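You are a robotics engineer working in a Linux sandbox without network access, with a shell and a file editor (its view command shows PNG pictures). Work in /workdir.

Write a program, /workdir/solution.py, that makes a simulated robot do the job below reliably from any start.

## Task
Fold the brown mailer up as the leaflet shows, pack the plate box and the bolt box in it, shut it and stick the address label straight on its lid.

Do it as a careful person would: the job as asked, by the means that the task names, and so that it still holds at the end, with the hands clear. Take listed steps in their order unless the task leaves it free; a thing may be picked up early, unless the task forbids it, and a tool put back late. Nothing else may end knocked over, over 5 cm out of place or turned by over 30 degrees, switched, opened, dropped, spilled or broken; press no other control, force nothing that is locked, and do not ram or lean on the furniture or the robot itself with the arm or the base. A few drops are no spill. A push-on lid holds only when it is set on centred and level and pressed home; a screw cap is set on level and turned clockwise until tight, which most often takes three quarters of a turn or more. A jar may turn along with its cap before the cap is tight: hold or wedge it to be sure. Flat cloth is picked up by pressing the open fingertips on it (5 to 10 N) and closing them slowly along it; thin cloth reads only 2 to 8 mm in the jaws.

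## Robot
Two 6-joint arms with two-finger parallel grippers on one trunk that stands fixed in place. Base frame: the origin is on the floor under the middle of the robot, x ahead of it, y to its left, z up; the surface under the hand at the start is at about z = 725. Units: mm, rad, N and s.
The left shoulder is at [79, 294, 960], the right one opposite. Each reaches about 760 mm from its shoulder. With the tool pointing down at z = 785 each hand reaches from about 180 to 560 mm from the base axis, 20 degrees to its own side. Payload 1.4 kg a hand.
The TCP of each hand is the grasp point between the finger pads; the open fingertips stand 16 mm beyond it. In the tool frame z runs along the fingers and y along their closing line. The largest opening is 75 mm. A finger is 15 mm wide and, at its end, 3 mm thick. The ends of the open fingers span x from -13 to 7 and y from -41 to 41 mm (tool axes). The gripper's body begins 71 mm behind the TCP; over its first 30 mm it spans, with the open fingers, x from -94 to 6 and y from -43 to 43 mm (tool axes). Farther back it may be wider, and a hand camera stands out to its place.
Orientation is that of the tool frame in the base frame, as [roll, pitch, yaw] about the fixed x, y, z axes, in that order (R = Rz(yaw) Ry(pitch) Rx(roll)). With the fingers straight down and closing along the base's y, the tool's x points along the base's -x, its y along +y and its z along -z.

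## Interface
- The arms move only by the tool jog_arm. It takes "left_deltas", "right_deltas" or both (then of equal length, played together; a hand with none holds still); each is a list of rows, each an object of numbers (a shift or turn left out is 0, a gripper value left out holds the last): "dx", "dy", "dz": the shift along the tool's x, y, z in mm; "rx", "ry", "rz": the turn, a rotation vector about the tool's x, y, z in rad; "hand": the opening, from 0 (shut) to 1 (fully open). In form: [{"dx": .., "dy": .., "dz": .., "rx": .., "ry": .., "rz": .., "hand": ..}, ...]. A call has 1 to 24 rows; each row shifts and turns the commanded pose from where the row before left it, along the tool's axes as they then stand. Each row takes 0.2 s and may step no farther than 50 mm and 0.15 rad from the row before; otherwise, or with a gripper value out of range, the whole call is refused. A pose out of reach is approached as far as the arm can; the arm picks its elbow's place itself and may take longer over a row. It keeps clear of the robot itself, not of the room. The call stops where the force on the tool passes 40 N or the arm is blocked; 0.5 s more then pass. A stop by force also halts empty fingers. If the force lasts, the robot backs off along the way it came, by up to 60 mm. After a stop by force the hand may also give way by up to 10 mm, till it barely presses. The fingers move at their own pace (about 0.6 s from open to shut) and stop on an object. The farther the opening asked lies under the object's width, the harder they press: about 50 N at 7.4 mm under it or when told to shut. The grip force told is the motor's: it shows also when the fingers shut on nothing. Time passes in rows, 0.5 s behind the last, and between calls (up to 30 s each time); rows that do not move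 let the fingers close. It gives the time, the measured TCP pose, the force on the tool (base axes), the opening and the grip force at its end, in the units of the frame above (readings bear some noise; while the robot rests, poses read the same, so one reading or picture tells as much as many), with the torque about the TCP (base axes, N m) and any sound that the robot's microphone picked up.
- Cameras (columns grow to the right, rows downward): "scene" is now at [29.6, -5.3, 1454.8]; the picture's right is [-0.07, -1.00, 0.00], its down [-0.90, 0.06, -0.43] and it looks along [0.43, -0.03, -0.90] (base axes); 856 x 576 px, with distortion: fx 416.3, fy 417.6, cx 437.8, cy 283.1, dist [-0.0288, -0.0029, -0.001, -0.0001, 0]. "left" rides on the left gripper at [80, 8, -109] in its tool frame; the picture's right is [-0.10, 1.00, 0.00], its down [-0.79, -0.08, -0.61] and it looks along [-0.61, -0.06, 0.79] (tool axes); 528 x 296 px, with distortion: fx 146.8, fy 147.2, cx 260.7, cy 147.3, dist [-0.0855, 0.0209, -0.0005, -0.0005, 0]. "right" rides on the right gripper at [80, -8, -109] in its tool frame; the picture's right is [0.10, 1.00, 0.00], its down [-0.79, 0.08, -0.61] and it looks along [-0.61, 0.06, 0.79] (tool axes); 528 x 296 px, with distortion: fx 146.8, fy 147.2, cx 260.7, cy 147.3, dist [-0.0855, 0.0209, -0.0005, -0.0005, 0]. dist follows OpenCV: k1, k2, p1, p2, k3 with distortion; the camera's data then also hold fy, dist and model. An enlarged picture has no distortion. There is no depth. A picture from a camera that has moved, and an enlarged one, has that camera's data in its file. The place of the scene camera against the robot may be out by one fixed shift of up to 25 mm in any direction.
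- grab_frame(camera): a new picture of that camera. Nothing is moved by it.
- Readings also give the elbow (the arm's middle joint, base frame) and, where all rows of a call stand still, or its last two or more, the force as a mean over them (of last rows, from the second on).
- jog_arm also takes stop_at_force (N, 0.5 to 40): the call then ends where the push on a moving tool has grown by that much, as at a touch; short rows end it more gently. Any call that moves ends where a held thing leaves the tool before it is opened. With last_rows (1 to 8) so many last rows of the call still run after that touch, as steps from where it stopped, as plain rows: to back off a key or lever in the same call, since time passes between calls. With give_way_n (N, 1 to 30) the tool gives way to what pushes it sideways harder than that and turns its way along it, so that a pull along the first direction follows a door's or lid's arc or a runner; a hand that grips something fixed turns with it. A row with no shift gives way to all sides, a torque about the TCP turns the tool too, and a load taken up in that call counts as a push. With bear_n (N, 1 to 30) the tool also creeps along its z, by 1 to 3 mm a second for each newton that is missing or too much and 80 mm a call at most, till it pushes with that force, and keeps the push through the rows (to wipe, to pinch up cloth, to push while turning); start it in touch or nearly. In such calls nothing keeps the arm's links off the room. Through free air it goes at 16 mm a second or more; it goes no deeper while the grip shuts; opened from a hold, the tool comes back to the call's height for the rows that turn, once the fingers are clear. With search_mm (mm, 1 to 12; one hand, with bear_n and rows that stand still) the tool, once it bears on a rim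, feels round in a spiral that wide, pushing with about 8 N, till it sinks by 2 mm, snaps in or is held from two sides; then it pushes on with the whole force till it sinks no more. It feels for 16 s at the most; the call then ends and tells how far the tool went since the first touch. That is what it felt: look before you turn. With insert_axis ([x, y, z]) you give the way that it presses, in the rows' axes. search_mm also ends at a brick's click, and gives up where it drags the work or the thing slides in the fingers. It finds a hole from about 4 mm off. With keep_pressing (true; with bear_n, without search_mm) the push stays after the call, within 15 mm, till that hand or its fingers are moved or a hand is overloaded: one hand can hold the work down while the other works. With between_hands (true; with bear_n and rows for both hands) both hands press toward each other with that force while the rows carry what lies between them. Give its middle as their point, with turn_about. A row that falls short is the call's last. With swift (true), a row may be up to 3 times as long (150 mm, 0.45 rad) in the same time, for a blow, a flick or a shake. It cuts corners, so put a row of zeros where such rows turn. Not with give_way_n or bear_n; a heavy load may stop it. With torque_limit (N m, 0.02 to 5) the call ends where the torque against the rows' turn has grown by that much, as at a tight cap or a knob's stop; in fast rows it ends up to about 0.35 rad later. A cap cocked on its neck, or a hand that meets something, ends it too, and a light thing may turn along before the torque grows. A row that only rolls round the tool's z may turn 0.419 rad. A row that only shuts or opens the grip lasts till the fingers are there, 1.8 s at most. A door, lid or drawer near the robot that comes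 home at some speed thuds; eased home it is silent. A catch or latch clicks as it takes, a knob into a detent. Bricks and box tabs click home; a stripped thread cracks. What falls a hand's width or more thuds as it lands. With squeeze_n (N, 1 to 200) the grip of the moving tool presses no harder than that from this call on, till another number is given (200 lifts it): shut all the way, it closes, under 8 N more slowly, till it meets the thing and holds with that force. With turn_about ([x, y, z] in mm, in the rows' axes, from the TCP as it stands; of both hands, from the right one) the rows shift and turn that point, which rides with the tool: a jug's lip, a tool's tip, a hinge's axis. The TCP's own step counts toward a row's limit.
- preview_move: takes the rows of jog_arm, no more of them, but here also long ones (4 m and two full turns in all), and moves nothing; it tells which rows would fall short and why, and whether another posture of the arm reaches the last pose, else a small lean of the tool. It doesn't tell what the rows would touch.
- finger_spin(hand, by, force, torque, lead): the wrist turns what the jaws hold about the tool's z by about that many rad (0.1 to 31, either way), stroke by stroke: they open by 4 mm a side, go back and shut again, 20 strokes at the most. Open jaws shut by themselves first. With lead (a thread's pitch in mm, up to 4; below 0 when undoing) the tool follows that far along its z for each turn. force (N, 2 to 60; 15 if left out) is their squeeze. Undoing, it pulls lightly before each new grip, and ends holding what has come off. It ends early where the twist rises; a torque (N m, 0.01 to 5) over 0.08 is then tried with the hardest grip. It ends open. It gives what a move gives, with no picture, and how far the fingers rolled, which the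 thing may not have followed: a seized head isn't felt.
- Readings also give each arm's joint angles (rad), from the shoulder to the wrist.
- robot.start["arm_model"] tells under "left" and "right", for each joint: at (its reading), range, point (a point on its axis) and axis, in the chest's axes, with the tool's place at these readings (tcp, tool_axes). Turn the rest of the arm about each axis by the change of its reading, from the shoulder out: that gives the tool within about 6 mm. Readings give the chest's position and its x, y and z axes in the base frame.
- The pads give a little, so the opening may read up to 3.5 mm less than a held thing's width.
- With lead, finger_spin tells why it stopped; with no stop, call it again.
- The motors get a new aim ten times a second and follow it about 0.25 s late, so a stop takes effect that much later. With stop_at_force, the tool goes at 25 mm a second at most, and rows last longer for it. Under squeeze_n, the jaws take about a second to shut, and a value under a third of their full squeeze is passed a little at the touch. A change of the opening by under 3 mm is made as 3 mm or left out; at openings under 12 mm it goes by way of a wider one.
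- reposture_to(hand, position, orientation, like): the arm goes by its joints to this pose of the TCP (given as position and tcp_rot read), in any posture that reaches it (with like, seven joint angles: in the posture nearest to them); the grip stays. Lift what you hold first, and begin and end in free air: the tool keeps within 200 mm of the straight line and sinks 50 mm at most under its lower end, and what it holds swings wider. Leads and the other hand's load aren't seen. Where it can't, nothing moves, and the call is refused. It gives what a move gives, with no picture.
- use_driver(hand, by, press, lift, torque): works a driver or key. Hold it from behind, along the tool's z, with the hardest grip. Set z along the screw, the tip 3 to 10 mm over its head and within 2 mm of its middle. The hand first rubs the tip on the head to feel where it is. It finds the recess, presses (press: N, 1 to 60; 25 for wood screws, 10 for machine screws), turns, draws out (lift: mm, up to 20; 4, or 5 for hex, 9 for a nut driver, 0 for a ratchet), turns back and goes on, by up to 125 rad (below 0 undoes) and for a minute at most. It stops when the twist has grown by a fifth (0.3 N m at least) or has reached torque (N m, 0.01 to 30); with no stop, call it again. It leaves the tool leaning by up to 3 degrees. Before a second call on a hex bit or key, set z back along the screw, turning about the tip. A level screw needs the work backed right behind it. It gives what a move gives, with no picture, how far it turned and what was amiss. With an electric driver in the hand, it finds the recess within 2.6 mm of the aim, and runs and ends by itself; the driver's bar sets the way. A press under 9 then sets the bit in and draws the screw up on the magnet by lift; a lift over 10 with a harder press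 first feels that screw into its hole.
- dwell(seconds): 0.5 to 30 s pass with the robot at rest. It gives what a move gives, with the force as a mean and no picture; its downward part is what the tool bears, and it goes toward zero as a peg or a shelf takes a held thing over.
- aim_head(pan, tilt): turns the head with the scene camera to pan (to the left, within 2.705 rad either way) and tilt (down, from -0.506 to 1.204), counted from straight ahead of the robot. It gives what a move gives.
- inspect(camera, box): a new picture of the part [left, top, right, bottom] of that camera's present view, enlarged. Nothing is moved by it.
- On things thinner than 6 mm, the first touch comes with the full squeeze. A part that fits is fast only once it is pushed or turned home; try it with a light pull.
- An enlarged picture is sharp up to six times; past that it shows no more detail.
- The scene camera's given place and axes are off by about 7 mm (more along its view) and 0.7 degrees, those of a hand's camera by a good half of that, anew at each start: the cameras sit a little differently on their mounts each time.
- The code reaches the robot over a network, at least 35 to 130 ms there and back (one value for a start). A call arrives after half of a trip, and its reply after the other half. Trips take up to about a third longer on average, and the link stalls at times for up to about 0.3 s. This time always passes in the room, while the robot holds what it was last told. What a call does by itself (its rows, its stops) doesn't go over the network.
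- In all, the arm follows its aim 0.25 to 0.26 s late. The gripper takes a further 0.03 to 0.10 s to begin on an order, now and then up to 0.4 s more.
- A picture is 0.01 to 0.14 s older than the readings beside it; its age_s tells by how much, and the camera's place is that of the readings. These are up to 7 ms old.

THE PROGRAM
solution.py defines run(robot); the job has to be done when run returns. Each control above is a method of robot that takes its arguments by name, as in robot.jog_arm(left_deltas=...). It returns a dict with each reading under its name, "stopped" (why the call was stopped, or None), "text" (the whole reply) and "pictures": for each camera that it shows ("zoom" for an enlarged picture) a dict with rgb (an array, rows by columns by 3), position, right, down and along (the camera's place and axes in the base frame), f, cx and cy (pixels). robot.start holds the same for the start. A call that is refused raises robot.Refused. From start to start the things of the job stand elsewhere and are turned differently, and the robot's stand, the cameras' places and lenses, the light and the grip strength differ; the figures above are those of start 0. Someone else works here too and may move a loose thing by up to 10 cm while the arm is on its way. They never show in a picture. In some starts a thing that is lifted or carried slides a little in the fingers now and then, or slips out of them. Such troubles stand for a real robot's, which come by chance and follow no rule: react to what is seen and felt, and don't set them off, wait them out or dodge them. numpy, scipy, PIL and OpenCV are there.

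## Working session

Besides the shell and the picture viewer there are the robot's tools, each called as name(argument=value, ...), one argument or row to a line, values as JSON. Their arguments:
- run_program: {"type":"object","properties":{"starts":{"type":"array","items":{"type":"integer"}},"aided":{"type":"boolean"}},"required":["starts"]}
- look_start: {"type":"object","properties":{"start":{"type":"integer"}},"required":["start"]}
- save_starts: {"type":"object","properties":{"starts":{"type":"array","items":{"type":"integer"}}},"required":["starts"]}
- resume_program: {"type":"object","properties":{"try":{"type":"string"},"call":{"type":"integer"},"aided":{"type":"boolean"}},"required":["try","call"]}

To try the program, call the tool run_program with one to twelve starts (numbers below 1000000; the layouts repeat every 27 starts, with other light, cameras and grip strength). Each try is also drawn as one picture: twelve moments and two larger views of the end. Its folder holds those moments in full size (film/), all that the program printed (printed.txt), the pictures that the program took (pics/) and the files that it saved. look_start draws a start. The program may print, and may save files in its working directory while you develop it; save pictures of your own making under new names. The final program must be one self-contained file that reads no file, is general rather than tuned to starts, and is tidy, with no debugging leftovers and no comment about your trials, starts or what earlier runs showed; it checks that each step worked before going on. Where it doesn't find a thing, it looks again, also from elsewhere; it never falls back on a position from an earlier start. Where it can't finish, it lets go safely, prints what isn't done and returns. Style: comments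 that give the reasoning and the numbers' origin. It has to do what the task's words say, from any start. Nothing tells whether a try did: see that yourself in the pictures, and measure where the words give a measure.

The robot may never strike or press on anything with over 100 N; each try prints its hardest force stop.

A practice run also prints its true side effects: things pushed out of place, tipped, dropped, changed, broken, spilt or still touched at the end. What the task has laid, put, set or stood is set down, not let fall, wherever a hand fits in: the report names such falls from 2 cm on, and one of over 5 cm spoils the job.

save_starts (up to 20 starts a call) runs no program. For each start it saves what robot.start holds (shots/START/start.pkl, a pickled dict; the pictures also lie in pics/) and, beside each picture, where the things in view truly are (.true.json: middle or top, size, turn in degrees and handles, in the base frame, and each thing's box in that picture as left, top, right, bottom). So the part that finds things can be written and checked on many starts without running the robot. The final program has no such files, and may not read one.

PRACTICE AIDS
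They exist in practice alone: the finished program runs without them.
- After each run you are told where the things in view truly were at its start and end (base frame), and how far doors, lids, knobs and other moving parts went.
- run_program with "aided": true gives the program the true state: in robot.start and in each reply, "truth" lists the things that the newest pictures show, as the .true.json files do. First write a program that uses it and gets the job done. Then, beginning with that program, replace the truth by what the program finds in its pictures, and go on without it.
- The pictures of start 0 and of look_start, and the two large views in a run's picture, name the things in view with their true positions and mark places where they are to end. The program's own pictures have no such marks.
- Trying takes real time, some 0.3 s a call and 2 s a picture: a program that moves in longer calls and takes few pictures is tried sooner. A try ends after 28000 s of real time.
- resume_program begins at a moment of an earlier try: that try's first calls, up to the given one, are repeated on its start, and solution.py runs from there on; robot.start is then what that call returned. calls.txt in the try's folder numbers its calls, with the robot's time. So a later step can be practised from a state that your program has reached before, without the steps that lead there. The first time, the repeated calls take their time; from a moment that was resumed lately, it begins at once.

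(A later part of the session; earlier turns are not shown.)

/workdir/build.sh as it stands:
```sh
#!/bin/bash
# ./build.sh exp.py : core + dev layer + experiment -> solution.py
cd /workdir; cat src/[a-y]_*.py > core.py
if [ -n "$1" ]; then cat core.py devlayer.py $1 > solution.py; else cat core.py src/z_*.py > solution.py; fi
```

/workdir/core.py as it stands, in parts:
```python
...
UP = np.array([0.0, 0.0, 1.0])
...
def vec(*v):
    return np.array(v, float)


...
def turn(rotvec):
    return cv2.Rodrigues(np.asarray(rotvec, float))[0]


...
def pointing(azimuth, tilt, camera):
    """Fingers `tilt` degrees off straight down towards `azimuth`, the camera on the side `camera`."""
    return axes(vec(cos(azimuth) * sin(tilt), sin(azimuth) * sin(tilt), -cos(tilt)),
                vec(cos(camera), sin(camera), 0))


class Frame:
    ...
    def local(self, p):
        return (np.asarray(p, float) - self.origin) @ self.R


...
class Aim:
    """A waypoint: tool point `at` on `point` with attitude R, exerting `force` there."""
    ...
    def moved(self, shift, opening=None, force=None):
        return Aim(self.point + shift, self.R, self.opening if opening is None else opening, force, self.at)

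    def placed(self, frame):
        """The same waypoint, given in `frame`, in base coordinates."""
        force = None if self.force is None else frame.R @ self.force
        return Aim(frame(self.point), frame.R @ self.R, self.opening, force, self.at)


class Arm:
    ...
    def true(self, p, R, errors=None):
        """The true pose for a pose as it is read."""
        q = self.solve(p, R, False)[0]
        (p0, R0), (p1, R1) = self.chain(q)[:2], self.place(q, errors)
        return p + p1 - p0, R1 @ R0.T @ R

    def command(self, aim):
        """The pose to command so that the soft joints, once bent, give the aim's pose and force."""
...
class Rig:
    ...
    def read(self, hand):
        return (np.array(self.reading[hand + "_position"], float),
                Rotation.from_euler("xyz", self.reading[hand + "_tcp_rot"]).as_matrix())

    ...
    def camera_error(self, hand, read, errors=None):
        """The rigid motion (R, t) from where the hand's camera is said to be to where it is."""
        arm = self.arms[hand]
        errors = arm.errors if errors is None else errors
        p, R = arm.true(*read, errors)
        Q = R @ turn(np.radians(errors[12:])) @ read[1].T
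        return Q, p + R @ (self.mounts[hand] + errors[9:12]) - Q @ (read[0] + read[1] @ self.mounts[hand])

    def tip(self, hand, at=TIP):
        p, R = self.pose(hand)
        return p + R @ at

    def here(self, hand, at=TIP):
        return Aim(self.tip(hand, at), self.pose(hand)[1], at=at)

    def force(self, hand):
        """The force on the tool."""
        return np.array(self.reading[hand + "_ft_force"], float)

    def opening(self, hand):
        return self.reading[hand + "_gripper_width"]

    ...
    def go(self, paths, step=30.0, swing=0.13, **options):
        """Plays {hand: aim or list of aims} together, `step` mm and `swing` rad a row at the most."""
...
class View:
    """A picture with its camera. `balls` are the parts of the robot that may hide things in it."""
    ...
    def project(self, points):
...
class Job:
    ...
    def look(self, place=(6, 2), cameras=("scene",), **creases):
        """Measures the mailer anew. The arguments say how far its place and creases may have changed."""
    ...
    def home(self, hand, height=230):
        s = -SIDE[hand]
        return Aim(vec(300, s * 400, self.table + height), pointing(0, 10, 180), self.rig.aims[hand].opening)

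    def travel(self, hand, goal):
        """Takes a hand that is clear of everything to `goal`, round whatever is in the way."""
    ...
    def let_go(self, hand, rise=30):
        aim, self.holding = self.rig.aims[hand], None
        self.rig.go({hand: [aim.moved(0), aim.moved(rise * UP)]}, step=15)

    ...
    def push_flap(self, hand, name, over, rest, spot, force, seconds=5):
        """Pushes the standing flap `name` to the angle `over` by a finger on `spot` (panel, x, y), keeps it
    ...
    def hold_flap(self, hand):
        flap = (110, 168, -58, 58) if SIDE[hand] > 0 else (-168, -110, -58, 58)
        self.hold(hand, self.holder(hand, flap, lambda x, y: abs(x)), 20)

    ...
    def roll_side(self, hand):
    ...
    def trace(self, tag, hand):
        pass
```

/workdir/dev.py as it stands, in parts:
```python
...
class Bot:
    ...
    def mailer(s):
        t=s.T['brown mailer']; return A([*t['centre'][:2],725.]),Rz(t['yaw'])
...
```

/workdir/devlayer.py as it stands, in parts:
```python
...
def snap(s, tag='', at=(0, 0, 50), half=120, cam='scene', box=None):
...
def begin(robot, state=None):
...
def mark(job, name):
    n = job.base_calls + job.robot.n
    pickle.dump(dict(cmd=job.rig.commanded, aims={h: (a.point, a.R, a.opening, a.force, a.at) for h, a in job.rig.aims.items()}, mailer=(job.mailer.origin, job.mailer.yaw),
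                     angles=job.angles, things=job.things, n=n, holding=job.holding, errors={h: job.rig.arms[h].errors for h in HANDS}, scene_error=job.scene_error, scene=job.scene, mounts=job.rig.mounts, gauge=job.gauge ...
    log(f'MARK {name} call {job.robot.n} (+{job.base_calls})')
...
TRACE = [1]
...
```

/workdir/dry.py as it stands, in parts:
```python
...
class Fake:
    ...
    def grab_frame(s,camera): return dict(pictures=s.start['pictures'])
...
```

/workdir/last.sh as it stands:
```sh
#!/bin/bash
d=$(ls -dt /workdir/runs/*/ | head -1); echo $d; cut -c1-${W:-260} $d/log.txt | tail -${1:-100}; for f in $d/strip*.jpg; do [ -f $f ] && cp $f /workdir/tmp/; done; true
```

```bash
cd /workdir && cat > exp.py <<'EOF'
@guarded
def run(robot):
    job = begin(robot, '/workdir/runs/071_start10/ears.pkl'); rig = job.rig; TRACE[0] = 0
    job.hold_flap('right')
    job.push_flap('left', 'back', 100, 83, ('left wing', -128, 195), 1.0, 1)
    job.let_go('right'); home(job)
    job.look(front=8, back=8, lid=4)
    mark(job, 'righted')
    TRACE[0] = 1
    job.roll_side('left'); home(job)
    job.trace('end', 'left')
    mark(job, 'left')
EOF
./build.sh exp.py && python3 dry.py 10 'WARN|holder|attempt [0-9][0-9]|NEAR|pusher' | uniq | cut -c1-200 | head -50
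```

```text
   holder right free 22 at [154. -19.   3.] z [-4.  0. -9.] x [ 9. -0. -4.]
   pusher cost 33 14/65/-49 0/65/-63 0/65/-63 0/65/-63 0/65/-63
   holder right free 10 at [70.  0.  3.] z [ -2.   0. -10.] x [10. -0. -2.]
   travel right attempt 34 free 11 need 10
WARN travel:939 right margin 0.07 cmd 0.10 gap 256
NEAR roll_side:1264 left left front ear 6 [-105.   29.   18.]
NEAR roll_side:1268 left left back ear 3 [-105.  -35.   77.]
WARN roll_side:1268 left margin 0.63 cmd 0.08 gap 96
NEAR roll_side:1268 left left back ear 3 [-105.  -35.   77.]
WARN roll_side:1268 left margin 0.63 cmd 0.02 gap 98
NEAR roll_side:1268 left left back ear 3 [-105.  -35.   77.]
WARN roll_side:1270 left margin 0.63 cmd 0.02 gap 98
NEAR roll_side:1270 left left back ear -3 [-105.  -35.   77.]
WARN travel:939 right margin 0.08 cmd 0.10 gap 337
dry ok 39 calls 99 s; cpu 3.3
```

resume_program(
  try="071_start10",
  call=304,
  aided=true,
)

```text
start 10: the program ran to its end; ended at 736 s after 66 calls; force stops 0; side effects: none; picture: runs/072_start10/film.png
truly, at the start (base frame, mm): brown mailer middle [394.0, 21.0, 726.0], turned -90.0 degrees; plate box middle [336.0, 366.0, 735.0], turned -179.0 degrees; brown mailer inside top [398.0, 21.0, 728.0], turned -90.0 degrees; bolt box middle [536.0, 351.0, 734.0], turned 176.0 degrees; address label middle [570.0, -256.0, 800.0], turned -124.0 degrees; brown mailer left inner wall middle [394.0, 230.0, 726.0], turned to 0.0 degrees (shut 90.0, open 0.0); brown mailer left wall top middle [394.0, 196.0, 726.0], turned to 0.0 degrees (shut 90.0, open 0.0); brown mailer left outer wall middle [394.0, 161.0, 726.0], turned to 0.0 degrees (shut 90.0, open 0.0); brown mailer right front ear middle [302.0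, -111.0, 726.0], turned to -0.0 degrees (shut 90.0, open 0.0); brown mailer front wall middle [301.0, 21.0, 726.0], turned to 0.0 degrees (shut 90.0, open 0.0); brown mailer left front ear middle [302.0, 153.0, 726.0], turned to -0.0 degrees (shut 90.0, open 0.0); brown mailer left back ear middle [486.0, 153.0, 726.0], turned to 0.0 degrees (shut 90.0, open 0.0); brown mailer right outer wall middle [394.0, -119.0, 726.0], turned to 0.0 degrees (shut 90.0, open 0.0); brown mailer right wall top middle [393.0, -154.0, 726.0], turned to 0.0 degrees (shut 90.0, open 0.0); brown mailer right inner wall middle [393.0, -188.0, 726.0], turned to 0.0 degrees (shut 90.0, open 0.0); brown mailer right back ear middle [485.0, -112.0, 726.0], turned to 0.0 degrees (shut 90.0, open 0.0)
truly, at the end (base frame, mm): brown mailer middle [389.0, 13.0, 726.0], turned -98.0 degrees; plate box middle [336.0, 366.0, 735.0], turned -179.0 degrees; brown mailer inside top [393.0, 13.0, 728.0], turned -98.0 degrees; bolt box middle [536.0, 351.0, 734.0], turned 176.0 degrees; address label middle [570.0, -256.0, 800.0], turned -124.0 degrees; brown mailer left wall top middle [409.0, 159.0, 780.0], turned to 39.5 degrees (shut 90.0, open 0.0); brown mailer right inner wall middle [360.0, -192.0, 738.0], turned to 20.6 degrees (shut 90.0, open 0.0); brown mailer left inner wall middle [405.0, 130.0, 792.0], turned to 72.0 degrees (shut 90.0, open 0.0); brown mailer left lid wing middle [476.0, 122.0, 850.0], turned to 6.8 degrees (shut 90.0, open 0.0); brown mailer right lid wing middle [434.0, -112.0, 851.0], turned to 29.5 degrees (shut 90.0, open 0.0); brown mailer left front ear middle [368.0, 123.0, 758.0], turned to 87.5 degrees (shut 90.0, open 0.0); brown mailer left outer wall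 middle [407.0, 140.0, 751.0], turned to 51.8 degrees (shut 90.0, open 0.0); brown mailer right wall top middle [364.0, -160.0, 727.0], turned to 0.5 degrees (shut 90.0, open 0.0); brown mailer left back ear middle [441.0, 113.0, 760.0], turned to 88.7 degrees (shut 90.0, open 0.0); brown mailer right outer wall middle [369.0, -125.0, 727.0], turned to 0.1 degrees (shut 90.0, open 0.0); brown mailer right front ear middle [339.0, -86.0, 758.0], turned to 89.5 degrees (shut 90.0, open 0.0)
truly, parts that move: brown mailer left inner wall turns from 90 (shut) to 0 (open) degrees: 0 at the start, 0 to 127.5 on the way, 72 at the end; brown mailer left wall top turns from 90 (shut) to 0 (open) degrees: 0 at the start, 0 to 70.2 on the way, 39.5 at the end; brown mailer left outer wall turns from 90 (shut) to 0 (open) degrees: 0 at the start, -0.6 to 90.4 on the way, 51.8 at the end; brown mailer right front ear turns from 90 (shut) to 0 (open) degrees: -0 at the start, -42.5 to 153 on the way, 89.5 at the end; brown mailer front wall turns from 90 (shut) to 0 (open) degrees: 0 at the start, 0 to 94.6 on the way, 87 at the end; brown mailer left front ear turns from 90 (shut) to 0 (open) degrees: -0 at the start, -42.5 to 149.8 on the way, 87.5 at the end; brown mailer left back ear turns from 90 (shut) to 0 (open) degrees: 0 at the start, -1.3 to 157 on the way, 88.7 at the end; brown mailer right outer wall turns from 90 (shut) to 0 (open) degrees: 0 at the start, -0.1 to 0.1 on the way, 0.1 at the end
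```

```bash
cd /workdir && W=230 ./last.sh 60 | grep -v -E 'travel|pusher' | sed 's/Rinner=2. //; s/Rwing=3. //; s/Lwing=. //; s/| \[.*//'
```

```text
/workdir/runs/072_start10/
   holder right free 22 at [154. -19.   3.] z [-4.  0. -9.] x [ 9. -0. -4.]
   look share 0.79 moved [-0. -1.] 0.2 front=87~0.4 back=84~0.9 left front ear=87~0.6 left back ear=92~0.6 left wing=7~1.1 left top=7~1.3 left inner=9~1.4 right front ear=90~1.5 right back ear=90~1.5 right wing=38~1.4 right top=9~
      true Lbe=92 Lfe=88 Linner=16 Rfe=90 | err [-6.  5.] 0.6 at [387.0, 14.0, 727.0]
MARK righted call 13 (+304)
   holder right free 10 at [47.  0.  3.] z [ 0.  4. -9.] x [-0. -9. -4.]
SNAP 1 685s miss [ 0. -2. -2.] bias -0 w0 F[-3.  3. -0.]: Lbe=92 Linner=32 Louter=25 Ltop=9 Rbe=96 Rfe=90 back=84 front=87 
SNAP 2 687s miss [ 0.  1. -2.] bias 0 w37 F[-2.  2. -0.]: Lbe=92 Lfe=88 Linner=34 Louter=53 Ltop=10 Rbe=96 Rfe=90 back=84 front=87 
SNAP 3 689s miss [-1.  2. -4.] bias 1 w75 F[-1.  1.  1.]: Lbe=92 Lfe=89 Linner=33 Louter=82 Ltop=9 Rbe=96 Rfe=90 back=84 front=87 
SNAP 4 690s miss [-2.  4.  0.] bias -1 w75 F[-1.  1.  1.]: Lbe=92 Lfe=90 Linner=39 Louter=90 Ltop=12 Rbe=96 Rfe=90 back=84 front=87 
SNAP 5 692s miss [4. 3. 3.] bias -2 w75 F[-1.  0.  2.]: Lbe=92 Lfe=90 Linner=63 Louter=90 Ltop=15 Rbe=96 Rfe=90 back=84 front=87 
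SNAP 6 693s miss [6. 9. 8.] bias [5. 0. 4.] w56 F[ 0. -0.  3.]: Lbe=92 Lfe=90 Linner=80 Louter=90 Ltop=14 Rbe=96 Rfe=90 back=84 front=87 
SNAP 7 694s miss [ 2. 13. 10.] bias [6. 0. 8.] w56 F[-1. -0.  0.]: Lbe=92 Lfe=90 Linner=84 Louter=90 Ltop=13 Rbe=96 Rfe=90 back=84 front=87 
SNAP 8 696s miss [ 1. 13.  4.] bias [7. 0. 8.] w53 F[-1.  1.  1.]: Lbe=92 Lfe=90 Linner=90 Louter=90 Ltop=13 Rbe=96 Rfe=90 back=84 front=87 
SNAP 9 697s miss [-1. 13.  2.] bias [6. 0. 8.] w48 F[-0. -0.  2.]: Lbe=92 Lfe=90 Linner=98 Louter=90 Ltop=12 Rbe=96 Rfe=90 back=84 front=87 
SNAP 10 698s miss [-1. 12. -0.] bias [5. 0. 8.] w43 F[-1. -0.  2.]: Lbe=92 Lfe=90 Linner=106 Louter=90 Ltop=11 Rbe=96 Rfe=90 back=84 front=87 
SNAP 11 700s miss [-1. 11. -1.] bias [4. 0. 7.] w38 F[-1. -1.  2.]: Lbe=92 Lfe=90 Linner=116 Louter=90 Ltop=10 Rbe=96 Rfe=90 back=84 front=87 
702s stopped in row 4 (left hand): the held thing left the tool; the commanded pose is now the measured one
SNAP 12 706s closing w16 F[-1. -4.  5.]: Lbe=90 Lfe=90 Linner=126 Louter=90 Ltop=42 Rbe=96 Rfe=90 back=84 front=87 
708s stopped in row 3 (left hand): the held thing left the tool; the commanded pose is now the measured one
SNAP 13 709s shut palm [-105.  -39.   74.] w13 F[1. 2. 5.]: Lbe=90 Lfe=90 Linner=123 Louter=90 Ltop=51 Rbe=96 Rfe=90 back=84 front=87 
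SNAP 14 711s press palm [-104.  -40.   72.] w13 F[ 1.  1. 15.]: Lbe=90 Lfe=90 Linner=121 Louter=90 Ltop=54 Rbe=96 Rfe=90 back=84 front=87 
SNAP 15 713s press palm [-105.  -44.   68.] w13 F[ 2.  1. 20.]: Lbe=90 Lfe=90 Linner=108 Louter=90 Ltop=68 Rbe=96 Rfe=90 back=84 front=87 
SNAP 16 715s press palm [-103.  -46.   65.] w13 F[ 0.  1. 23.]: Lbe=90 Lfe=90 Linner=106 Louter=90 Ltop=70 Rbe=96 Rfe=90 back=84 front=87 
SNAP 17 716s press palm [-103.  -47.   63.] w13 F[ 1.  2. 26.]: Lbe=90 Lfe=90 Linner=106 Louter=90 Ltop=70 Rbe=96 Rfe=90 back=84 front=87 
SNAP 18 717s press palm [-103.  -48.   63.] w13 F[-1.  1. 28.]: Lbe=90 Lfe=90 Linner=106 Louter=90 Ltop=70 Rbe=96 Rfe=90 back=84 front=87 
SNAP 19 719s squeezed w9 F[-0.  1. 27.]: Lbe=90 Lfe=90 Linner=110 Louter=90 Ltop=70 Rbe=96 Rfe=90 back=84 front=87 
SNAP 20 720s open w30 F[ 2. -3. 23.]: Lbe=90 Lfe=90 Linner=109 Louter=90 Ltop=70 Rbe=96 Rfe=90 back=84 front=87 
SNAP 21 736s end w30 F[ 1.  0. -0.]: Lbe=89 Lfe=88 Linner=72 Louter=52 Ltop=40 Rfe=90 
MARK left call 66 (+304)
```

```bash
cd /workdir && tail -26 runs/072_start10/calls.txt | tr '\n' ';'; python3 -c "
import cv2,numpy as np,glob
im=cv2.imread('runs/072_start10/strip1.jpg')
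cv2.imwrite('tmp/a.jpg',np.hstack([im[:323,:960],im[323:646,960:]]))"
```

```text
345 699.6 s inspect;346 701.9 s jog_arm;347 706.0 s jog_arm;348 706.1 s inspect;349 707.5 s jog_arm;350 709.1 s jog_arm;351 709.2 s inspect;352 710.9 s jog_arm;353 711.0 s inspect;354 712.9 s jog_arm;355 713.0 s inspect;356 714.7 s jog_arm;357 714.8 s inspect;358 715.9 s jog_arm;359 716.0 s inspect;360 717.1 s jog_arm;361 717.3 s inspect;362 718.9 s jog_arm;363 719.0 s inspect;364 720.3 s jog_arm;365 720.4 s inspect;366 724.1 s jog_arm;367 727.3 s jog_arm;368 730.8 s jog_arm;369 735.6 s jog_arm;370 735.8 s inspect;
```

View /workdir/tmp/a.jpg

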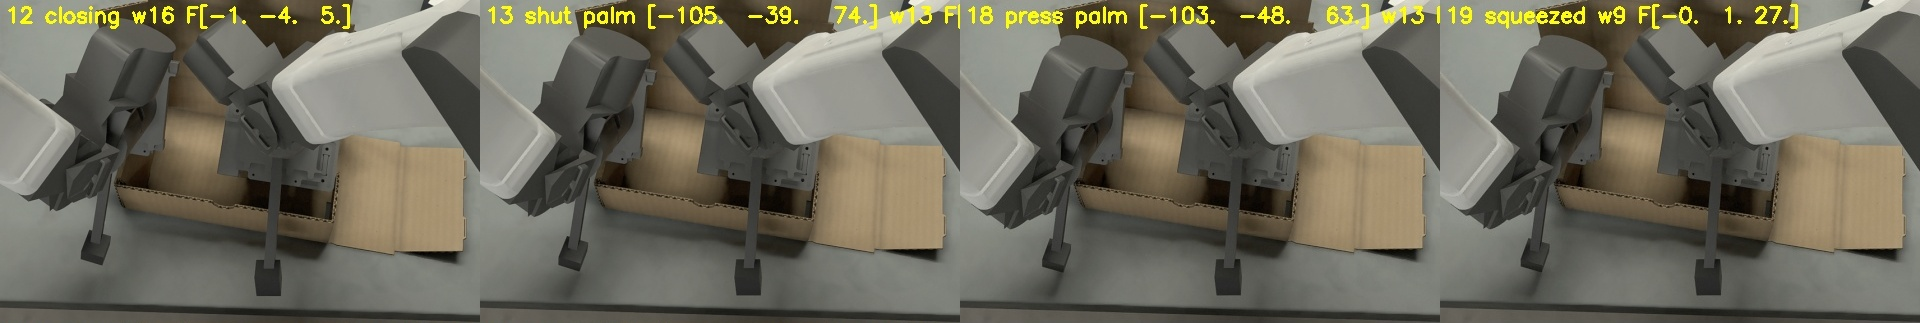

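```bash
cd /workdir && cat > exp.py <<'EOF'
@guarded
def run(robot):
    job = begin(robot, '/workdir/runs/072_start10/righted.pkl'); rig = job.rig; TRACE[0] = 1
    palm = vec(6, 0, -71)
    rig.aims['right'] = rig.here('right').moved(0, 62, -22 * UP); rig.commanded['right'] = rig.arms['right'].command(rig.aims['right'])
    rig.aims['left'] = rig.here('left', palm).moved(0, 13, -30 * UP); rig.commanded['left'] = rig.arms['left'].command(rig.aims['left'])
    job.angles.update({'left outer': 90, 'left top': 70, 'left inner': 108})
    job.let_go('right', 90)
    job.travel('right', Aim(vec(20, -10, 60), pointing(180, 15, 0), 75).placed(job.mailer))
    def see(tag):
        r = rig.robot.grab_frame(camera='right')['pictures']['right']
        v = View(r, (np.zeros((1, 3)), np.zeros(1)), rig.camera_error('right', rig.read('right')))
        px = v.project(job.mailer(np.array([(-102, y, z) for y in (-62, 62) for z in (0, 65)], float)))
        c = px.mean(0); h = max((px.max(0) - px.min(0))[0] / 2 + 5, 44)
        job.snap(tag, cam='right', box=[c[0] - h, c[1] - h * .67, c[0] + h, c[1] + h * .67])
        log('   palm', job.mailer.local(rig.tip('left', palm)), 'tip', job.mailer.local(rig.tip('left')), 'F', job.mailer.R.T @ rig.force('left'), rig.opening('left'))
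    see('start')
    a = rig.aims['left']
    for lean in (6, 12):
        R = turn(job.mailer.R @ vec(1, 0, 0) * np.radians(lean)) @ a.R
        rig.go({'left': Aim(a.point, R, 13, a.force, palm)}, swing=0.04)
        see(f'lean {lean}')
    for w, q in ((0, 5), (0, 12), (0, 50), (20, 200)):
        rig.go({'left': [rig.aims['left'].moved(0, w, a.force)] * 4}, squeeze_n=q)
        see(f'squeeze {q}')
EOF
./build.sh exp.py
```

```text
(no output)
```

resume_program(
  try="072_start10",
  call=360,
  aided=true,
)

```text
start 10: the program ran to its end; ended at 727 s after 7 calls; force stops 0; side effects: kit box left side is still touched; kit box left inner is still touched; kit box left roll is still touched; picture: runs/073_start10/film.png
truly, at the start (base frame, mm): brown mailer middle [394.0, 21.0, 726.0], turned -90.0 degrees; plate box middle [336.0, 366.0, 735.0], turned -179.0 degrees; brown mailer inside top [398.0, 21.0, 728.0], turned -90.0 degrees; bolt box middle [536.0, 351.0, 734.0], turned 176.0 degrees; address label middle [570.0, -256.0, 800.0], turned -124.0 degrees; brown mailer left inner wall middle [394.0, 230.0, 726.0], turned to 0.0 degrees (shut 90.0, open 0.0); brown mailer left wall top middle [394.0, 196.0, 726.0], turned to 0.0 degrees (shut 90.0, open 0.0); brown mailer left outer wall middle [394.0, 161.0, 726.0], turned to 0.0 degrees (shut 90.0, open 0.0); brown mailer right front ear middle [302.0, -111.0, 726.0], turned to -0.0 degrees (shut 90.0, open 0.0); brown mailer front wall middle [301.0, 21.0, 726.0], turned to 0.0 degrees (shut 90.0, open 0.0); brown mailer left front ear middle [302.0, 153.0, 726.0], turned to -0.0 degrees (shut 90.0, open 0.0); brown mailer left back ear middle [486.0, 153.0,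 726.0], turned to 0.0 degrees (shut 90.0, open 0.0); brown mailer right outer wall middle [394.0, -119.0, 726.0], turned to 0.0 degrees (shut 90.0, open 0.0); brown mailer right wall top middle [393.0, -154.0, 726.0], turned to 0.0 degrees (shut 90.0, open 0.0); brown mailer right inner wall middle [393.0, -188.0, 726.0], turned to 0.0 degrees (shut 90.0, open 0.0); brown mailer right back ear middle [485.0, -112.0, 726.0], turned to 0.0 degrees (shut 90.0, open 0.0)
truly, at the end (base frame, mm): brown mailer middle [389.0, 14.0, 727.0], turned -98.0 degrees; plate box middle [336.0, 366.0, 735.0], turned -179.0 degrees; brown mailer inside top [393.0, 13.0, 728.0], turned -98.0 degrees; bolt box middle [536.0, 351.0, 734.0], turned 176.0 degrees; brown mailer left back ear middle [441.0, 112.0, 760.0], turned to 89.5 degrees (shut 90.0, open 0.0); brown mailer left inner wall middle [403.0, 112.0, 761.0], turned to 108.0 degrees (shut 90.0, open 0.0); brown mailer left outer wall middle [405.0, 121.0, 758.0], turned to 89.8 degrees (shut 90.0, open 0.0); brown mailer left wall top middle [404.0, 118.0, 791.0], turned to 66.9 degrees (shut 90.0, open 0.0); brown mailer left front ear middle [369.0, 123.0, 758.0], turned to 89.6 degrees (shut 90.0, open 0.0); brown mailer front wall middle [327.0, 23.0, 758.0], turned to 87.0 degrees (shut 90.0, open 0.0); brown mailer right front ear middle [339.0, -85.0, 758.0], turned to 89.5 degrees (shut 90.0, open 0.0); brown mailer back wall middle [453.0, 4.0, 758.0], turned to 83.7 degrees (shut 90.0, open 0.0); brown mailer left lid wing middle [476.0, 123.0, 850.0], turned to 6.8 degrees (shut 90.0, open 0.0); brown mailer right back ear middle [412.0, -93.0, 760.0], turned to 96.2 degrees (shut 90.0, open 0.0); brown mailer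 lid middle [462.0, 3.0, 849.0], turned to 1.3 degrees (shut 90.0, open 0.0); brown mailer right lid wing middle [434.0, -111.0, 851.0], turned to 29.5 degrees (shut 90.0, open 0.0)
truly, parts that move: brown mailer left inner wall turns from 90 (shut) to 0 (open) degrees: 0 at the start, 0 to 127.5 on the way, 108 at the end; brown mailer left wall top turns from 90 (shut) to 0 (open) degrees: 0 at the start, 0 to 70.4 on the way, 66.9 at the end; brown mailer left outer wall turns from 90 (shut) to 0 (open) degrees: 0 at the start, 0 to 90.4 on the way, 89.8 at the end; brown mailer right front ear turns from 90 (shut) to 0 (open) degrees: -0 at the start, -0 to 89.5 on the way, 89.5 at the end; brown mailer front wall turns from 90 (shut) to 0 (open) degrees: 0 at the start, 0 to 87 on the way, 87 at the end; brown mailer left front ear turns from 90 (shut) to 0 (open) degrees: -0 at the start, -0 to 90.3 on the way, 89.6 at the end; brown mailer left back ear turns from 90 (shut) to 0 (open) degrees: 0 at the start, 0 to 91.8 on the way, 89.5 at the end; brown mailer right outer wall turns from 90 (shut) to 0 (open) degrees: 0 at the start, -0.1 to 0.1 on the way, 0.1 at the end
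```

```bash
cd /workdir && W=230 ./last.sh 60 | sed 's/Rinner=2. //; s/Rwing=3. //; s/Lwing=. //; s/| \[.*//'
```

```text
/workdir/runs/073_start10/
   travel right attempt 0 free -7 need -8
SNAP 0 724s start: Lbe=90 Lfe=90 Linner=106 Louter=90 Ltop=70 Rbe=96 Rfe=90 back=84 front=87 
   palm [-103.  -47.   63.] tip [-103.   20.    8.] F [-0.  0. 31.] 12.9
726s stops so far: 1 stopped in row 2 (left hand): the arm was blocked (hand on something outside); the commanded pose is now the measured one
CRASH Blocked('stopped in row 2 (left hand): the arm was blocked (hand on something outside); the commanded pose is now the measured one') run:1454 go:1336 go:438
SNAP 1 726s crash: Lbe=90 Lfe=90 Linner=108 Louter=90 Ltop=67 Rbe=96 Rfe=90 back=84 front=87 
```

```bash
cd /workdir && ls runs/073_start10/pics | tail; python3 -c "
import cv2,numpy as np,glob
f=sorted(glob.glob('runs/073_start10/pics/*zoom.png'))
im=cv2.imread(f[-2]); print(im.shape,f)
cv2.imwrite('tmp/a.jpg',(255*(im/255.)**.55).astype('uint8'))"
```

```text
421_right.json
421_right.png
422_zoom.json
422_zoom.png
424_scene.json
424_scene.png
425_zoom.json
425_zoom.png
(296, 528, 3) ['runs/073_start10/pics/422_zoom.png', 'runs/073_start10/pics/425_zoom.png']
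```

View /workdir/tmp/a.jpg

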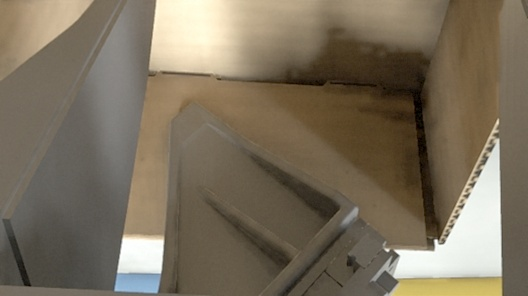

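```bash
cd /workdir && python3 - <<'EOF'
s=open('exp.py').read()
a=s.index("    a = rig.aims['left']")
s=s[:a]+'''    mark(job, 'pressing')
    a = rig.aims['left']
    rig.go({'left': a.moved(0, 13, -24 * UP)})
    for w, q, f in ((0, 5, 24), (0, 5, 28), (0, 9, 28), (0, 14, 28), (0, 5, 28), (20, 200, 28)):
        rig.go({'left': [a.moved(0, w, -f * UP)] * 6}, squeeze_n=q)
        see(f'squeeze {q} {f}')
'''
open('exp.py','w').write(s)
EOF
./build.sh exp.py
```

```text
(no output)
```

resume_program(
  try="072_start10",
  call=360,
  aided=true,
)

```text
start 10: the program ran to its end; ended at 739 s after 23 calls; force stops 0; side effects: kit box left side is still touched; kit box left inner is still touched; kit box left roll is still touched; picture: runs/074_start10/film.png
truly, at the start (base frame, mm): brown mailer middle [394.0, 21.0, 726.0], turned -90.0 degrees; plate box middle [336.0, 366.0, 735.0], turned -179.0 degrees; brown mailer inside top [398.0, 21.0, 728.0], turned -90.0 degrees; bolt box middle [536.0, 351.0, 734.0], turned 176.0 degrees; address label middle [570.0, -256.0, 800.0], turned -124.0 degrees; brown mailer left inner wall middle [394.0, 230.0, 726.0], turned to 0.0 degrees (shut 90.0, open 0.0); brown mailer left wall top middle [394.0, 196.0, 726.0], turned to 0.0 degrees (shut 90.0, open 0.0); brown mailer left outer wall middle [394.0, 161.0, 726.0], turned to 0.0 degrees (shut 90.0, open 0.0); brown mailer right front ear middle [302.0, -111.0, 726.0], turned to -0.0 degrees (shut 90.0, open 0.0); brown mailer front wall middle [301.0, 21.0, 726.0], turned to 0.0 degrees (shut 90.0, open 0.0); brown mailer left front ear middle [302.0, 153.0, 726.0], turned to -0.0 degrees (shut 90.0, open 0.0); brown mailer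 left back ear middle [486.0, 153.0, 726.0], turned to 0.0 degrees (shut 90.0, open 0.0); brown mailer right outer wall middle [394.0, -119.0, 726.0], turned to 0.0 degrees (shut 90.0, open 0.0); brown mailer right wall top middle [393.0, -154.0, 726.0], turned to 0.0 degrees (shut 90.0, open 0.0); brown mailer right inner wall middle [393.0, -188.0, 726.0], turned to 0.0 degrees (shut 90.0, open 0.0); brown mailer right back ear middle [485.0, -112.0, 726.0], turned to 0.0 degrees (shut 90.0, open 0.0)
truly, at the end (base frame, mm): brown mailer middle [389.0, 12.0, 726.0], turned -99.0 degrees; plate box middle [336.0, 366.0, 735.0], turned -179.0 degrees; brown mailer inside top [393.0, 12.0, 728.0], turned -99.0 degrees; bolt box middle [536.0, 351.0, 734.0], turned 176.0 degrees; brown mailer left inner wall middle [403.0, 107.0, 762.0], turned to 105.2 degrees (shut 90.0, open 0.0); brown mailer left outer wall middle [405.0, 120.0, 758.0], turned to 89.2 degrees (shut 90.0, open 0.0); brown mailer left wall top middle [405.0, 117.0, 791.0], turned to 62.5 degrees (shut 90.0, open 0.0); brown mailer left front ear middle [370.0, 122.0, 758.0], turned to 89.5 degrees (shut 90.0, open 0.0); brown mailer front wall middle [326.0, 22.0, 758.0], turned to 87.0 degrees (shut 90.0, open 0.0); brown mailer right front ear middle [337.0, -86.0, 758.0], turned to 89.4 degrees (shut 90.0, open 0.0); brown mailer back wall middle [453.0, 2.0, 758.0], turned to 83.5 degrees (shut 90.0, open 0.0); brown mailer right back ear middle [410.0, -94.0, 760.0], turned to 96.1 degrees (shut 90.0, open 0.0); brown mailer lid middle [462.0, 1.0, 849.0], turned to 1.1 degrees (shut 90.0, open 0.0); brown mailer left lid wing middle [478.0, 120.0, 850.0], turned to 6.8 degrees (shut 90.0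, open 0.0); brown mailer right lid wing middle [433.0, -113.0, 851.0], turned to 29.6 degrees (shut 90.0, open 0.0); brown mailer right outer wall middle [367.0, -126.0, 727.0], turned to 0.1 degrees (shut 90.0, open 0.0)
truly, parts that move: brown mailer left inner wall turns from 90 (shut) to 0 (open) degrees: 0 at the start, 0 to 108.9 on the way, 105.2 at the end; brown mailer left wall top turns from 90 (shut) to 0 (open) degrees: 0 at the start, 0 to 70.4 on the way, 62.5 at the end; brown mailer left outer wall turns from 90 (shut) to 0 (open) degrees: 0 at the start, 0 to 90.4 on the way, 89.2 at the end; brown mailer right front ear turns from 90 (shut) to 0 (open) degrees: -0 at the start, -0 to 89.5 on the way, 89.4 at the end; brown mailer front wall turns from 90 (shut) to 0 (open) degrees: 0 at the start, 0 to 87 on the way, 87 at the end; brown mailer left front ear turns from 90 (shut) to 0 (open) degrees: -0 at the start, -0 to 90 on the way, 89.5 at the end; brown mailer left back ear turns from 90 (shut) to 0 (open) degrees: 0 at the start, 0 to 0 on the way, 0 at the end; brown mailer right outer wall turns from 90 (shut) to 0 (open) degrees: 0 at the start, 0 to 0.2 on the way, 0.1 at the end
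```

```bash
cd /workdir && W=230 ./last.sh 60 | sed 's/Rinner=2. //; s/Rwing=3. //; s/Lwing=. //; s/| \[.*//'
```

```text
/workdir/runs/074_start10/
   travel right attempt 0 free -7 need -8
SNAP 0 724s start: Lfe=90 Linner=106 Louter=90 Ltop=70 Rbe=96 Rfe=90 back=84 front=87 
   palm [-103.  -47.   63.] tip [-103.   20.    8.] F [-0.  0. 31.] 12.9
MARK pressing call 4 (+317)
SNAP 1 728s squeeze 5 24: Lfe=90 Linner=107 Louter=90 Ltop=69 Rbe=96 Rfe=90 back=84 front=87 
   palm [-103.  -46.   65.] tip [-104.   22.   10.] F [-2. -0. 27.] 11.7
SNAP 2 730s squeeze 5 28: Lfe=90 Linner=108 Louter=90 Ltop=69 Rbe=96 Rfe=90 back=84 front=87 
   palm [-104.  -47.   63.] tip [-104.   21.    8.] F [-0. -1. 29.] 11.7
SNAP 3 732s squeeze 9 28: Lfe=90 Linner=108 Louter=90 Ltop=69 Rbe=96 Rfe=90 back=84 front=87 
   palm [-104.  -47.   63.] tip [-104.   21.    8.] F [ 1.  0. 28.] 11.2
SNAP 4 734s squeeze 14 28: Lfe=90 Linner=109 Louter=90 Ltop=69 Rbe=96 Rfe=90 back=84 front=87 
   palm [-104.  -47.   63.] tip [-104.   21.    8.] F [-1. -0. 29.] 10.5
SNAP 5 736s squeeze 5 28: Lfe=90 Linner=109 Louter=90 Ltop=69 Rbe=96 Rfe=90 back=84 front=87 
   palm [-104.  -47.   63.] tip [-104.   21.    8.] F [-1. -1. 28.] 10.7
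739s stops so far: 1 stopped in row 6 (left hand): the arm was blocked (hand on something outside); the commanded pose is now the measured one
CRASH Blocked('stopped in row 6 (left hand): the arm was blocked (hand on something outside); the commanded pose is now the measured one') run:1455 go:1336 go:438
SNAP 6 739s crash: Lfe=90 Linner=105 Louter=89 Ltop=63 Rbe=96 Rfe=89 back=84 front=87 
```

```bash
cd /workdir && python3 - <<'EOF'
s=open('exp.py').read()
a=s.index("    mark(job, 'pressing')")
s=s[:a]+'''    a = rig.aims['left']
    for w, q, f in ((13, 200, 12), (0, 8, 6), (0, 5, 6), (0, 5, 16), (0, 5, 22), (0, 5, 26), (0, 5, 29), (0, 2, 29)):
        rig.go({'left': [a.moved(0, w, -f * UP)] * 4}, squeeze_n=q)
        see(f'squeeze {q} {f}')
'''
open('exp.py','w').write(s)
EOF
./build.sh exp.py
```

```text
(no output)
```

resume_program(
  try="072_start10",
  call=360,
  aided=true,
)

```text
start 10: the program ran to its end; ended at 739 s after 28 calls; force stops 0; side effects: kit box left side is still touched; kit box left inner is still touched; kit box left roll is still touched; picture: runs/075_start10/film.png
truly, at the start (base frame, mm): brown mailer middle [394.0, 21.0, 726.0], turned -90.0 degrees; plate box middle [336.0, 366.0, 735.0], turned -179.0 degrees; brown mailer inside top [398.0, 21.0, 728.0], turned -90.0 degrees; bolt box middle [536.0, 351.0, 734.0], turned 176.0 degrees; address label middle [570.0, -256.0, 800.0], turned -124.0 degrees; brown mailer left inner wall middle [394.0, 230.0, 726.0], turned to 0.0 degrees (shut 90.0, open 0.0); brown mailer left wall top middle [394.0, 196.0, 726.0], turned to 0.0 degrees (shut 90.0, open 0.0); brown mailer left outer wall middle [394.0, 161.0, 726.0], turned to 0.0 degrees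 (shut 90.0, open 0.0); brown mailer right front ear middle [302.0, -111.0, 726.0], turned to -0.0 degrees (shut 90.0, open 0.0); brown mailer front wall middle [301.0, 21.0, 726.0], turned to 0.0 degrees (shut 90.0, open 0.0); brown mailer left front ear middle [302.0, 153.0, 726.0], turned to -0.0 degrees (shut 90.0, open 0.0); brown mailer left back ear middle [486.0, 153.0, 726.0], turned to 0.0 degrees (shut 90.0, open 0.0); brown mailer right outer wall middle [394.0, -119.0, 726.0], turned to 0.0 degrees (shut 90.0, open 0.0); brown mailer right wall top middle [393.0, -154.0, 726.0], turned to 0.0 degrees (shut 90.0, open 0.0); brown mailer right inner wall middle [393.0, -188.0, 726.0], turned to 0.0 degrees (shut 90.0, open 0.0); brown mailer right back ear middle [485.0, -112.0, 726.0], turned to 0.0 degrees (shut 90.0, open 0.0)
truly, at the end (base frame, mm): brown mailer middle [389.0, 13.0, 727.0], turned -98.0 degrees; plate box middle [336.0, 366.0, 735.0], turned -179.0 degrees; brown mailer inside top [393.0, 12.0, 728.0], turned -98.0 degrees; bolt box middle [536.0, 351.0, 734.0], turned 176.0 degrees; brown mailer left outer wall middle [404.0, 120.0, 758.0], turned to 90.3 degrees (shut 90.0, open 0.0); brown mailer left inner wall middle [403.0, 114.0, 761.0], turned to 111.6 degrees (shut 90.0, open 0.0); brown mailer left wall top middle [404.0, 116.0, 791.0], turned to 68.4 degrees (shut 90.0, open 0.0); brown mailer left front ear middle [368.0, 122.0, 758.0], turned to 89.8 degrees (shut 90.0, open 0.0); brown mailer front wall middle [327.0, 21.0, 758.0], turned to 86.5 degrees (shut 90.0, open 0.0); brown mailer right front ear middle [339.0, -87.0, 758.0], turned to 89.4 degrees (shut 90.0, open 0.0); brown mailer back wall middle [454.0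, 4.0, 758.0], turned to 83.6 degrees (shut 90.0, open 0.0); brown mailer right back ear middle [413.0, -94.0, 760.0], turned to 96.1 degrees (shut 90.0, open 0.0); brown mailer lid middle [463.0, 2.0, 849.0], turned to 1.2 degrees (shut 90.0, open 0.0); brown mailer left lid wing middle [477.0, 122.0, 850.0], turned to 6.8 degrees (shut 90.0, open 0.0); brown mailer right lid wing middle [435.0, -112.0, 851.0], turned to 29.6 degrees (shut 90.0, open 0.0); brown mailer right outer wall middle [370.0, -126.0, 727.0], turned to -0.0 degrees (shut 90.0, open 0.0)
truly, parts that move: brown mailer left inner wall turns from 90 (shut) to 0 (open) degrees: 0 at the start, 0 to 112 on the way, 111.6 at the end; brown mailer left wall top turns from 90 (shut) to 0 (open) degrees: 0 at the start, 0 to 70.4 on the way, 68.4 at the end; brown mailer left outer wall turns from 90 (shut) to 0 (open) degrees: 0 at the start, 0 to 90.4 on the way, 90.3 at the end; brown mailer right front ear turns from 90 (shut) to 0 (open) degrees: -0 at the start, -0 to 89.5 on the way, 89.4 at the end; brown mailer front wall turns from 90 (shut) to 0 (open) degrees: 0 at the start, 0 to 87 on the way, 86.5 at the end; brown mailer left front ear turns from 90 (shut) to 0 (open) degrees: -0 at the start, -0 to 90.7 on the way, 89.8 at the end; brown mailer left back ear turns from 90 (shut) to 0 (open) degrees: 0 at the start, 0 to 0 on the way, 0 at the end; brown mailer right outer wall turns from 90 (shut) to 0 (open) degrees: 0 at the start, 0 to 0.1 on the way, -0 at the end
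```

```bash
cd /workdir && W=230 ./last.sh 60 | sed 's/Rinner=2. //; s/Rwing=3. //; s/Lwing=. //; s/| \[.*//'
```

```text
/workdir/runs/075_start10/
   travel right attempt 0 free -7 need -8
SNAP 0 724s start: Lfe=90 Linner=106 Louter=90 Ltop=70 Rbe=96 Rfe=90 back=84 front=87 
   palm [-103.  -47.   63.] tip [-103.   20.    8.] F [-0.  0. 31.] 12.9
SNAP 1 726s squeeze 200 12: Lfe=90 Linner=106 Louter=90 Ltop=70 Rbe=96 Rfe=90 back=84 front=87 
   palm [-102.  -41.   71.] tip [-102.   28.   18.] F [-1. -0. 15.] 13.0
SNAP 2 728s squeeze 8 6: Lfe=91 Linner=110 Louter=90 Ltop=69 Rbe=96 Rfe=90 back=84 front=87 
   palm [-103.  -40.   72.] tip [-103.   30.   19.] F [-4. -2. 13.] 9.9
SNAP 3 730s squeeze 5 6: Lfe=90 Linner=112 Louter=90 Ltop=68 Rbe=96 Rfe=89 back=84 front=86 
   palm [-103.  -40.   72.] tip [-103.   30.   20.] F [-3. -1. 13.] 8.5
SNAP 4 732s squeeze 5 16: Lfe=90 Linner=112 Louter=90 Ltop=68 Rbe=96 Rfe=89 back=84 front=86 
   palm [-103.  -42.   69.] tip [-103.   28.   16.] F [-1. -1. 20.] 8.5
SNAP 5 734s squeeze 5 22: Lfe=90 Linner=112 Louter=90 Ltop=68 Rbe=96 Rfe=89 back=84 front=86 
   palm [-104.  -45.   66.] tip [-104.   24.   13.] F [-2. -2. 26.] 8.5
SNAP 6 735s squeeze 5 26: Lfe=90 Linner=112 Louter=90 Ltop=68 Rbe=96 Rfe=89 back=84 front=86 
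   palm [-104.  -46.   64.] tip [-105.   22.    9.] F [-1. -1. 26.] 8.5
SNAP 7 737s squeeze 5 29: Lfe=90 Linner=112 Louter=90 Ltop=68 Rbe=96 Rfe=89 back=84 front=86 
   palm [-104.  -47.   63.] tip [-105.   21.    8.] F [-1. -2. 27.] 8.5
SNAP 8 739s squeeze 2 29: Lfe=90 Linner=112 Louter=90 Ltop=68 Rbe=96 Rfe=89 back=84 front=86 
   palm [-104.  -47.   63.] tip [-105.   21.    8.] F [-0. -2. 27.] 8.5
```

```bash
cd /workdir && python3 -c "
import cv2,numpy as np,glob
f=sorted(glob.glob('runs/075_start10/pics/*zoom.png'))
L=[cv2.resize(cv2.imread(f[k])[40:130,130:450],None,fx=3,fy=3,interpolation=cv2.INTER_CUBIC) for k in (0,-2)]
f=sorted(glob.glob('runs/074_start10/pics/*zoom.png')); 
cv2.imwrite('tmp/a.jpg',(255*(np.vstack(L)/255.)**.55).astype('uint8'))"; python3 - <<'EOF'
import json,glob
for f in glob.glob('/workdir/shots/10/pics/*.true.json'):
    for t in json.load(open(f))['things']:
        print({k:v for k,v in t.items() if k not in('box','picture_box')})
    break
EOF
```

```text
{'name': 'brown mailer', 'centre': [394.0, 21.0, 726.0], 'size': [216.0, 123.0, 3.0], 'yaw': -90.0, 'tilt': 0, 'foot_top_z': [725.0, 728.0]}
{'name': 'plate box', 'centre': [336.0, 366.0, 735.0], 'size': [125.0, 46.0, 20.0], 'yaw': -179.0, 'tilt': 0, 'foot_top_z': [725.0, 745.0]}
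{'name': 'brown mailer inside', 'top': [398.0, 21.0, 728.0], 'size': [172.0, 96.0], 'yaw': -90.0}
{'name': 'bolt box', 'centre': [536.0, 351.0, 734.0], 'size': [95.0, 50.0, 19.0], 'yaw': 176.0, 'tilt': 0, 'foot_top_z': [725.0, 744.0]}
{'name': 'address label', 'centre': [570.0, -256.0, 800.0], 'size': [90.0, 75.0, 0.0], 'yaw': -124.0, 'tilt': 0, 'foot_top_z': [800.0, 801.0]}
{'name': 'brown mailer left inner wall', 'centre': [394.0, 230.0, 726.0], 'handles': [[394.0, 253.0, 726.0]], 'moves': 'turns', 'axis': [1.0, 0.0, 0.0], 'pivot': [394.0, 199.0, 726.0], 'now': 0.0, 'shut_open': [90.0, 0.0]}
{'name': 'brown mailer left wall top', 'centre': [394.0, 196.0, 726.0], 'moves': 'turns', 'axis': [1.0, 0.0, 0.0], 'pivot': [394.0, 192.0, 726.0], 'now': 0.0, 'shut_open': [90.0, 0.0]}
{'name': 'brown mailer left outer wall', 'centre': [394.0, 161.0, 726.0], 'moves': 'turns', 'axis': [1.0, 0.0, 0.0], 'pivot': [394.0, 129.0, 726.0], 'now': 0.0, 'shut_open': [90.0, 0.0]}
{'name': 'brown mailer right front ear', 'centre': [302.0, -111.0, 726.0], 'handles': [[306.0, -133.0, 726.0]], 'moves': 'turns', 'axis': [-1.0, 0.0, 0.0], 'pivot': [300.0, -84.0, 726.0], 'now': -0.0, 'shut_open': [90.0, 0.0]}
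{'name': 'brown mailer front wall', 'centre': [301.0, 21.0, 726.0], 'moves': 'turns', 'axis': [0.0, 1.0, 0.0], 'pivot': [332.0, 21.0, 726.0], 'now': 0.0, 'shut_open': [90.0, 0.0]}
{'name': 'brown mailer left front ear', 'centre': [302.0, 153.0, 726.0], 'handles': [[306.0, 175.0, 726.0]], 'moves': 'turns', 'axis': [1.0, 0.0, 0.0], 'pivot': [300.0, 126.0, 726.0], 'now': -0.0, 'shut_open': [90.0, 0.0]}
{'name': 'brown mailer left back ear', 'centre': [486.0, 153.0, 726.0], 'handles': [[482.0, 175.0, 726.0]], 'moves': 'turns', 'axis': [1.0, 0.0, 0.0], 'pivot': [488.0, 126.0, 726.0], 'now': 0.0, 'shut_open': [90.0, 0.0]}
{'name': 'brown mailer right outer wall', 'centre': [394.0, -119.0, 726.0], 'moves': 'turns', 'axis': [-1.0, 0.0, 0.0], 'pivot': [394.0, -87.0, 726.0], 'now': 0.0, 'shut_open': [90.0, 0.0]}
{'name': 'brown mailer right wall top', 'centre': [393.0, -154.0, 726.0], 'moves': 'turns', 'axis': [-1.0, 0.0, 0.0], 'pivot': [393.0, -150.0, 726.0], 'now': 0.0, 'shut_open': [90.0, 0.0]}
{'name': 'brown mailer right inner wall', 'centre': [393.0, -188.0, 726.0], 'handles': [[393.0, -212.0, 726.0]], 'moves': 'turns', 'axis': [-1.0, 0.0, 0.0], 'pivot': [393.0, -157.0, 726.0], 'now': 0.0, 'shut_open': [90.0, 0.0]}
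{'name': 'brown mailer right back ear', 'centre': [485.0, -112.0, 726.0], 'handles': [[481.0, -134.0, 726.0]], 'moves': 'turns', 'axis': [-1.0, 0.0, 0.0], 'pivot': [487.0, -84.0, 726.0], 'now': 0.0, 'shut_open': [90.0, 0.0]}
```

View /workdir/tmp/a.jpg

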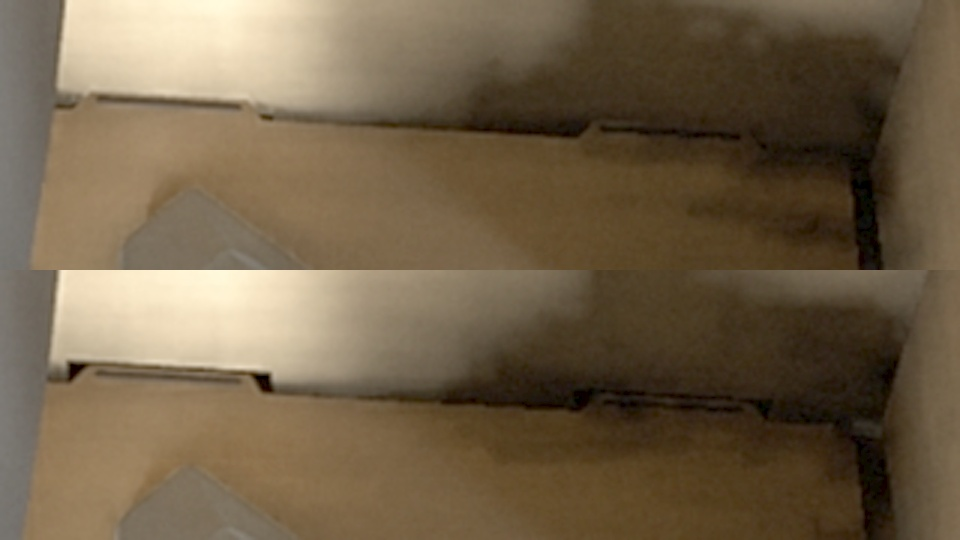

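```bash
cd /workdir
python3 - <<'EOF'
s=open('exp.py').read()
a=s.index("    a = rig.aims['left']")
s=s[:a]+'''    a = rig.aims['left']
    for w, q, f in ((13, 200, 12), (0, 8, 6), (0, 4, 6), (0, 4, 16), (0, 4, 24)):
        rig.go({'left': [a.moved(0, w, -f * UP)] * 4}, squeeze_n=q)
    see('ready')
    mark(job, 'ready')
    for f in (36, 44, 52):
        try:
            rig.go({'left': [a.moved(0, 0, -f * UP), a.moved(0, 0, -f * UP), a.moved(0, 0, -20 * UP)]}, step=50, swing=0.149)
        except Blocked:
            see('blocked')
            rig.go({'left': [a.moved(0, 0, -f * UP) for f in (10, 20)]})
        see(f'jab {f}')
'''
open('exp.py','w').write(s)
EOF
./build.sh exp.py
```

```text
(no output)
```

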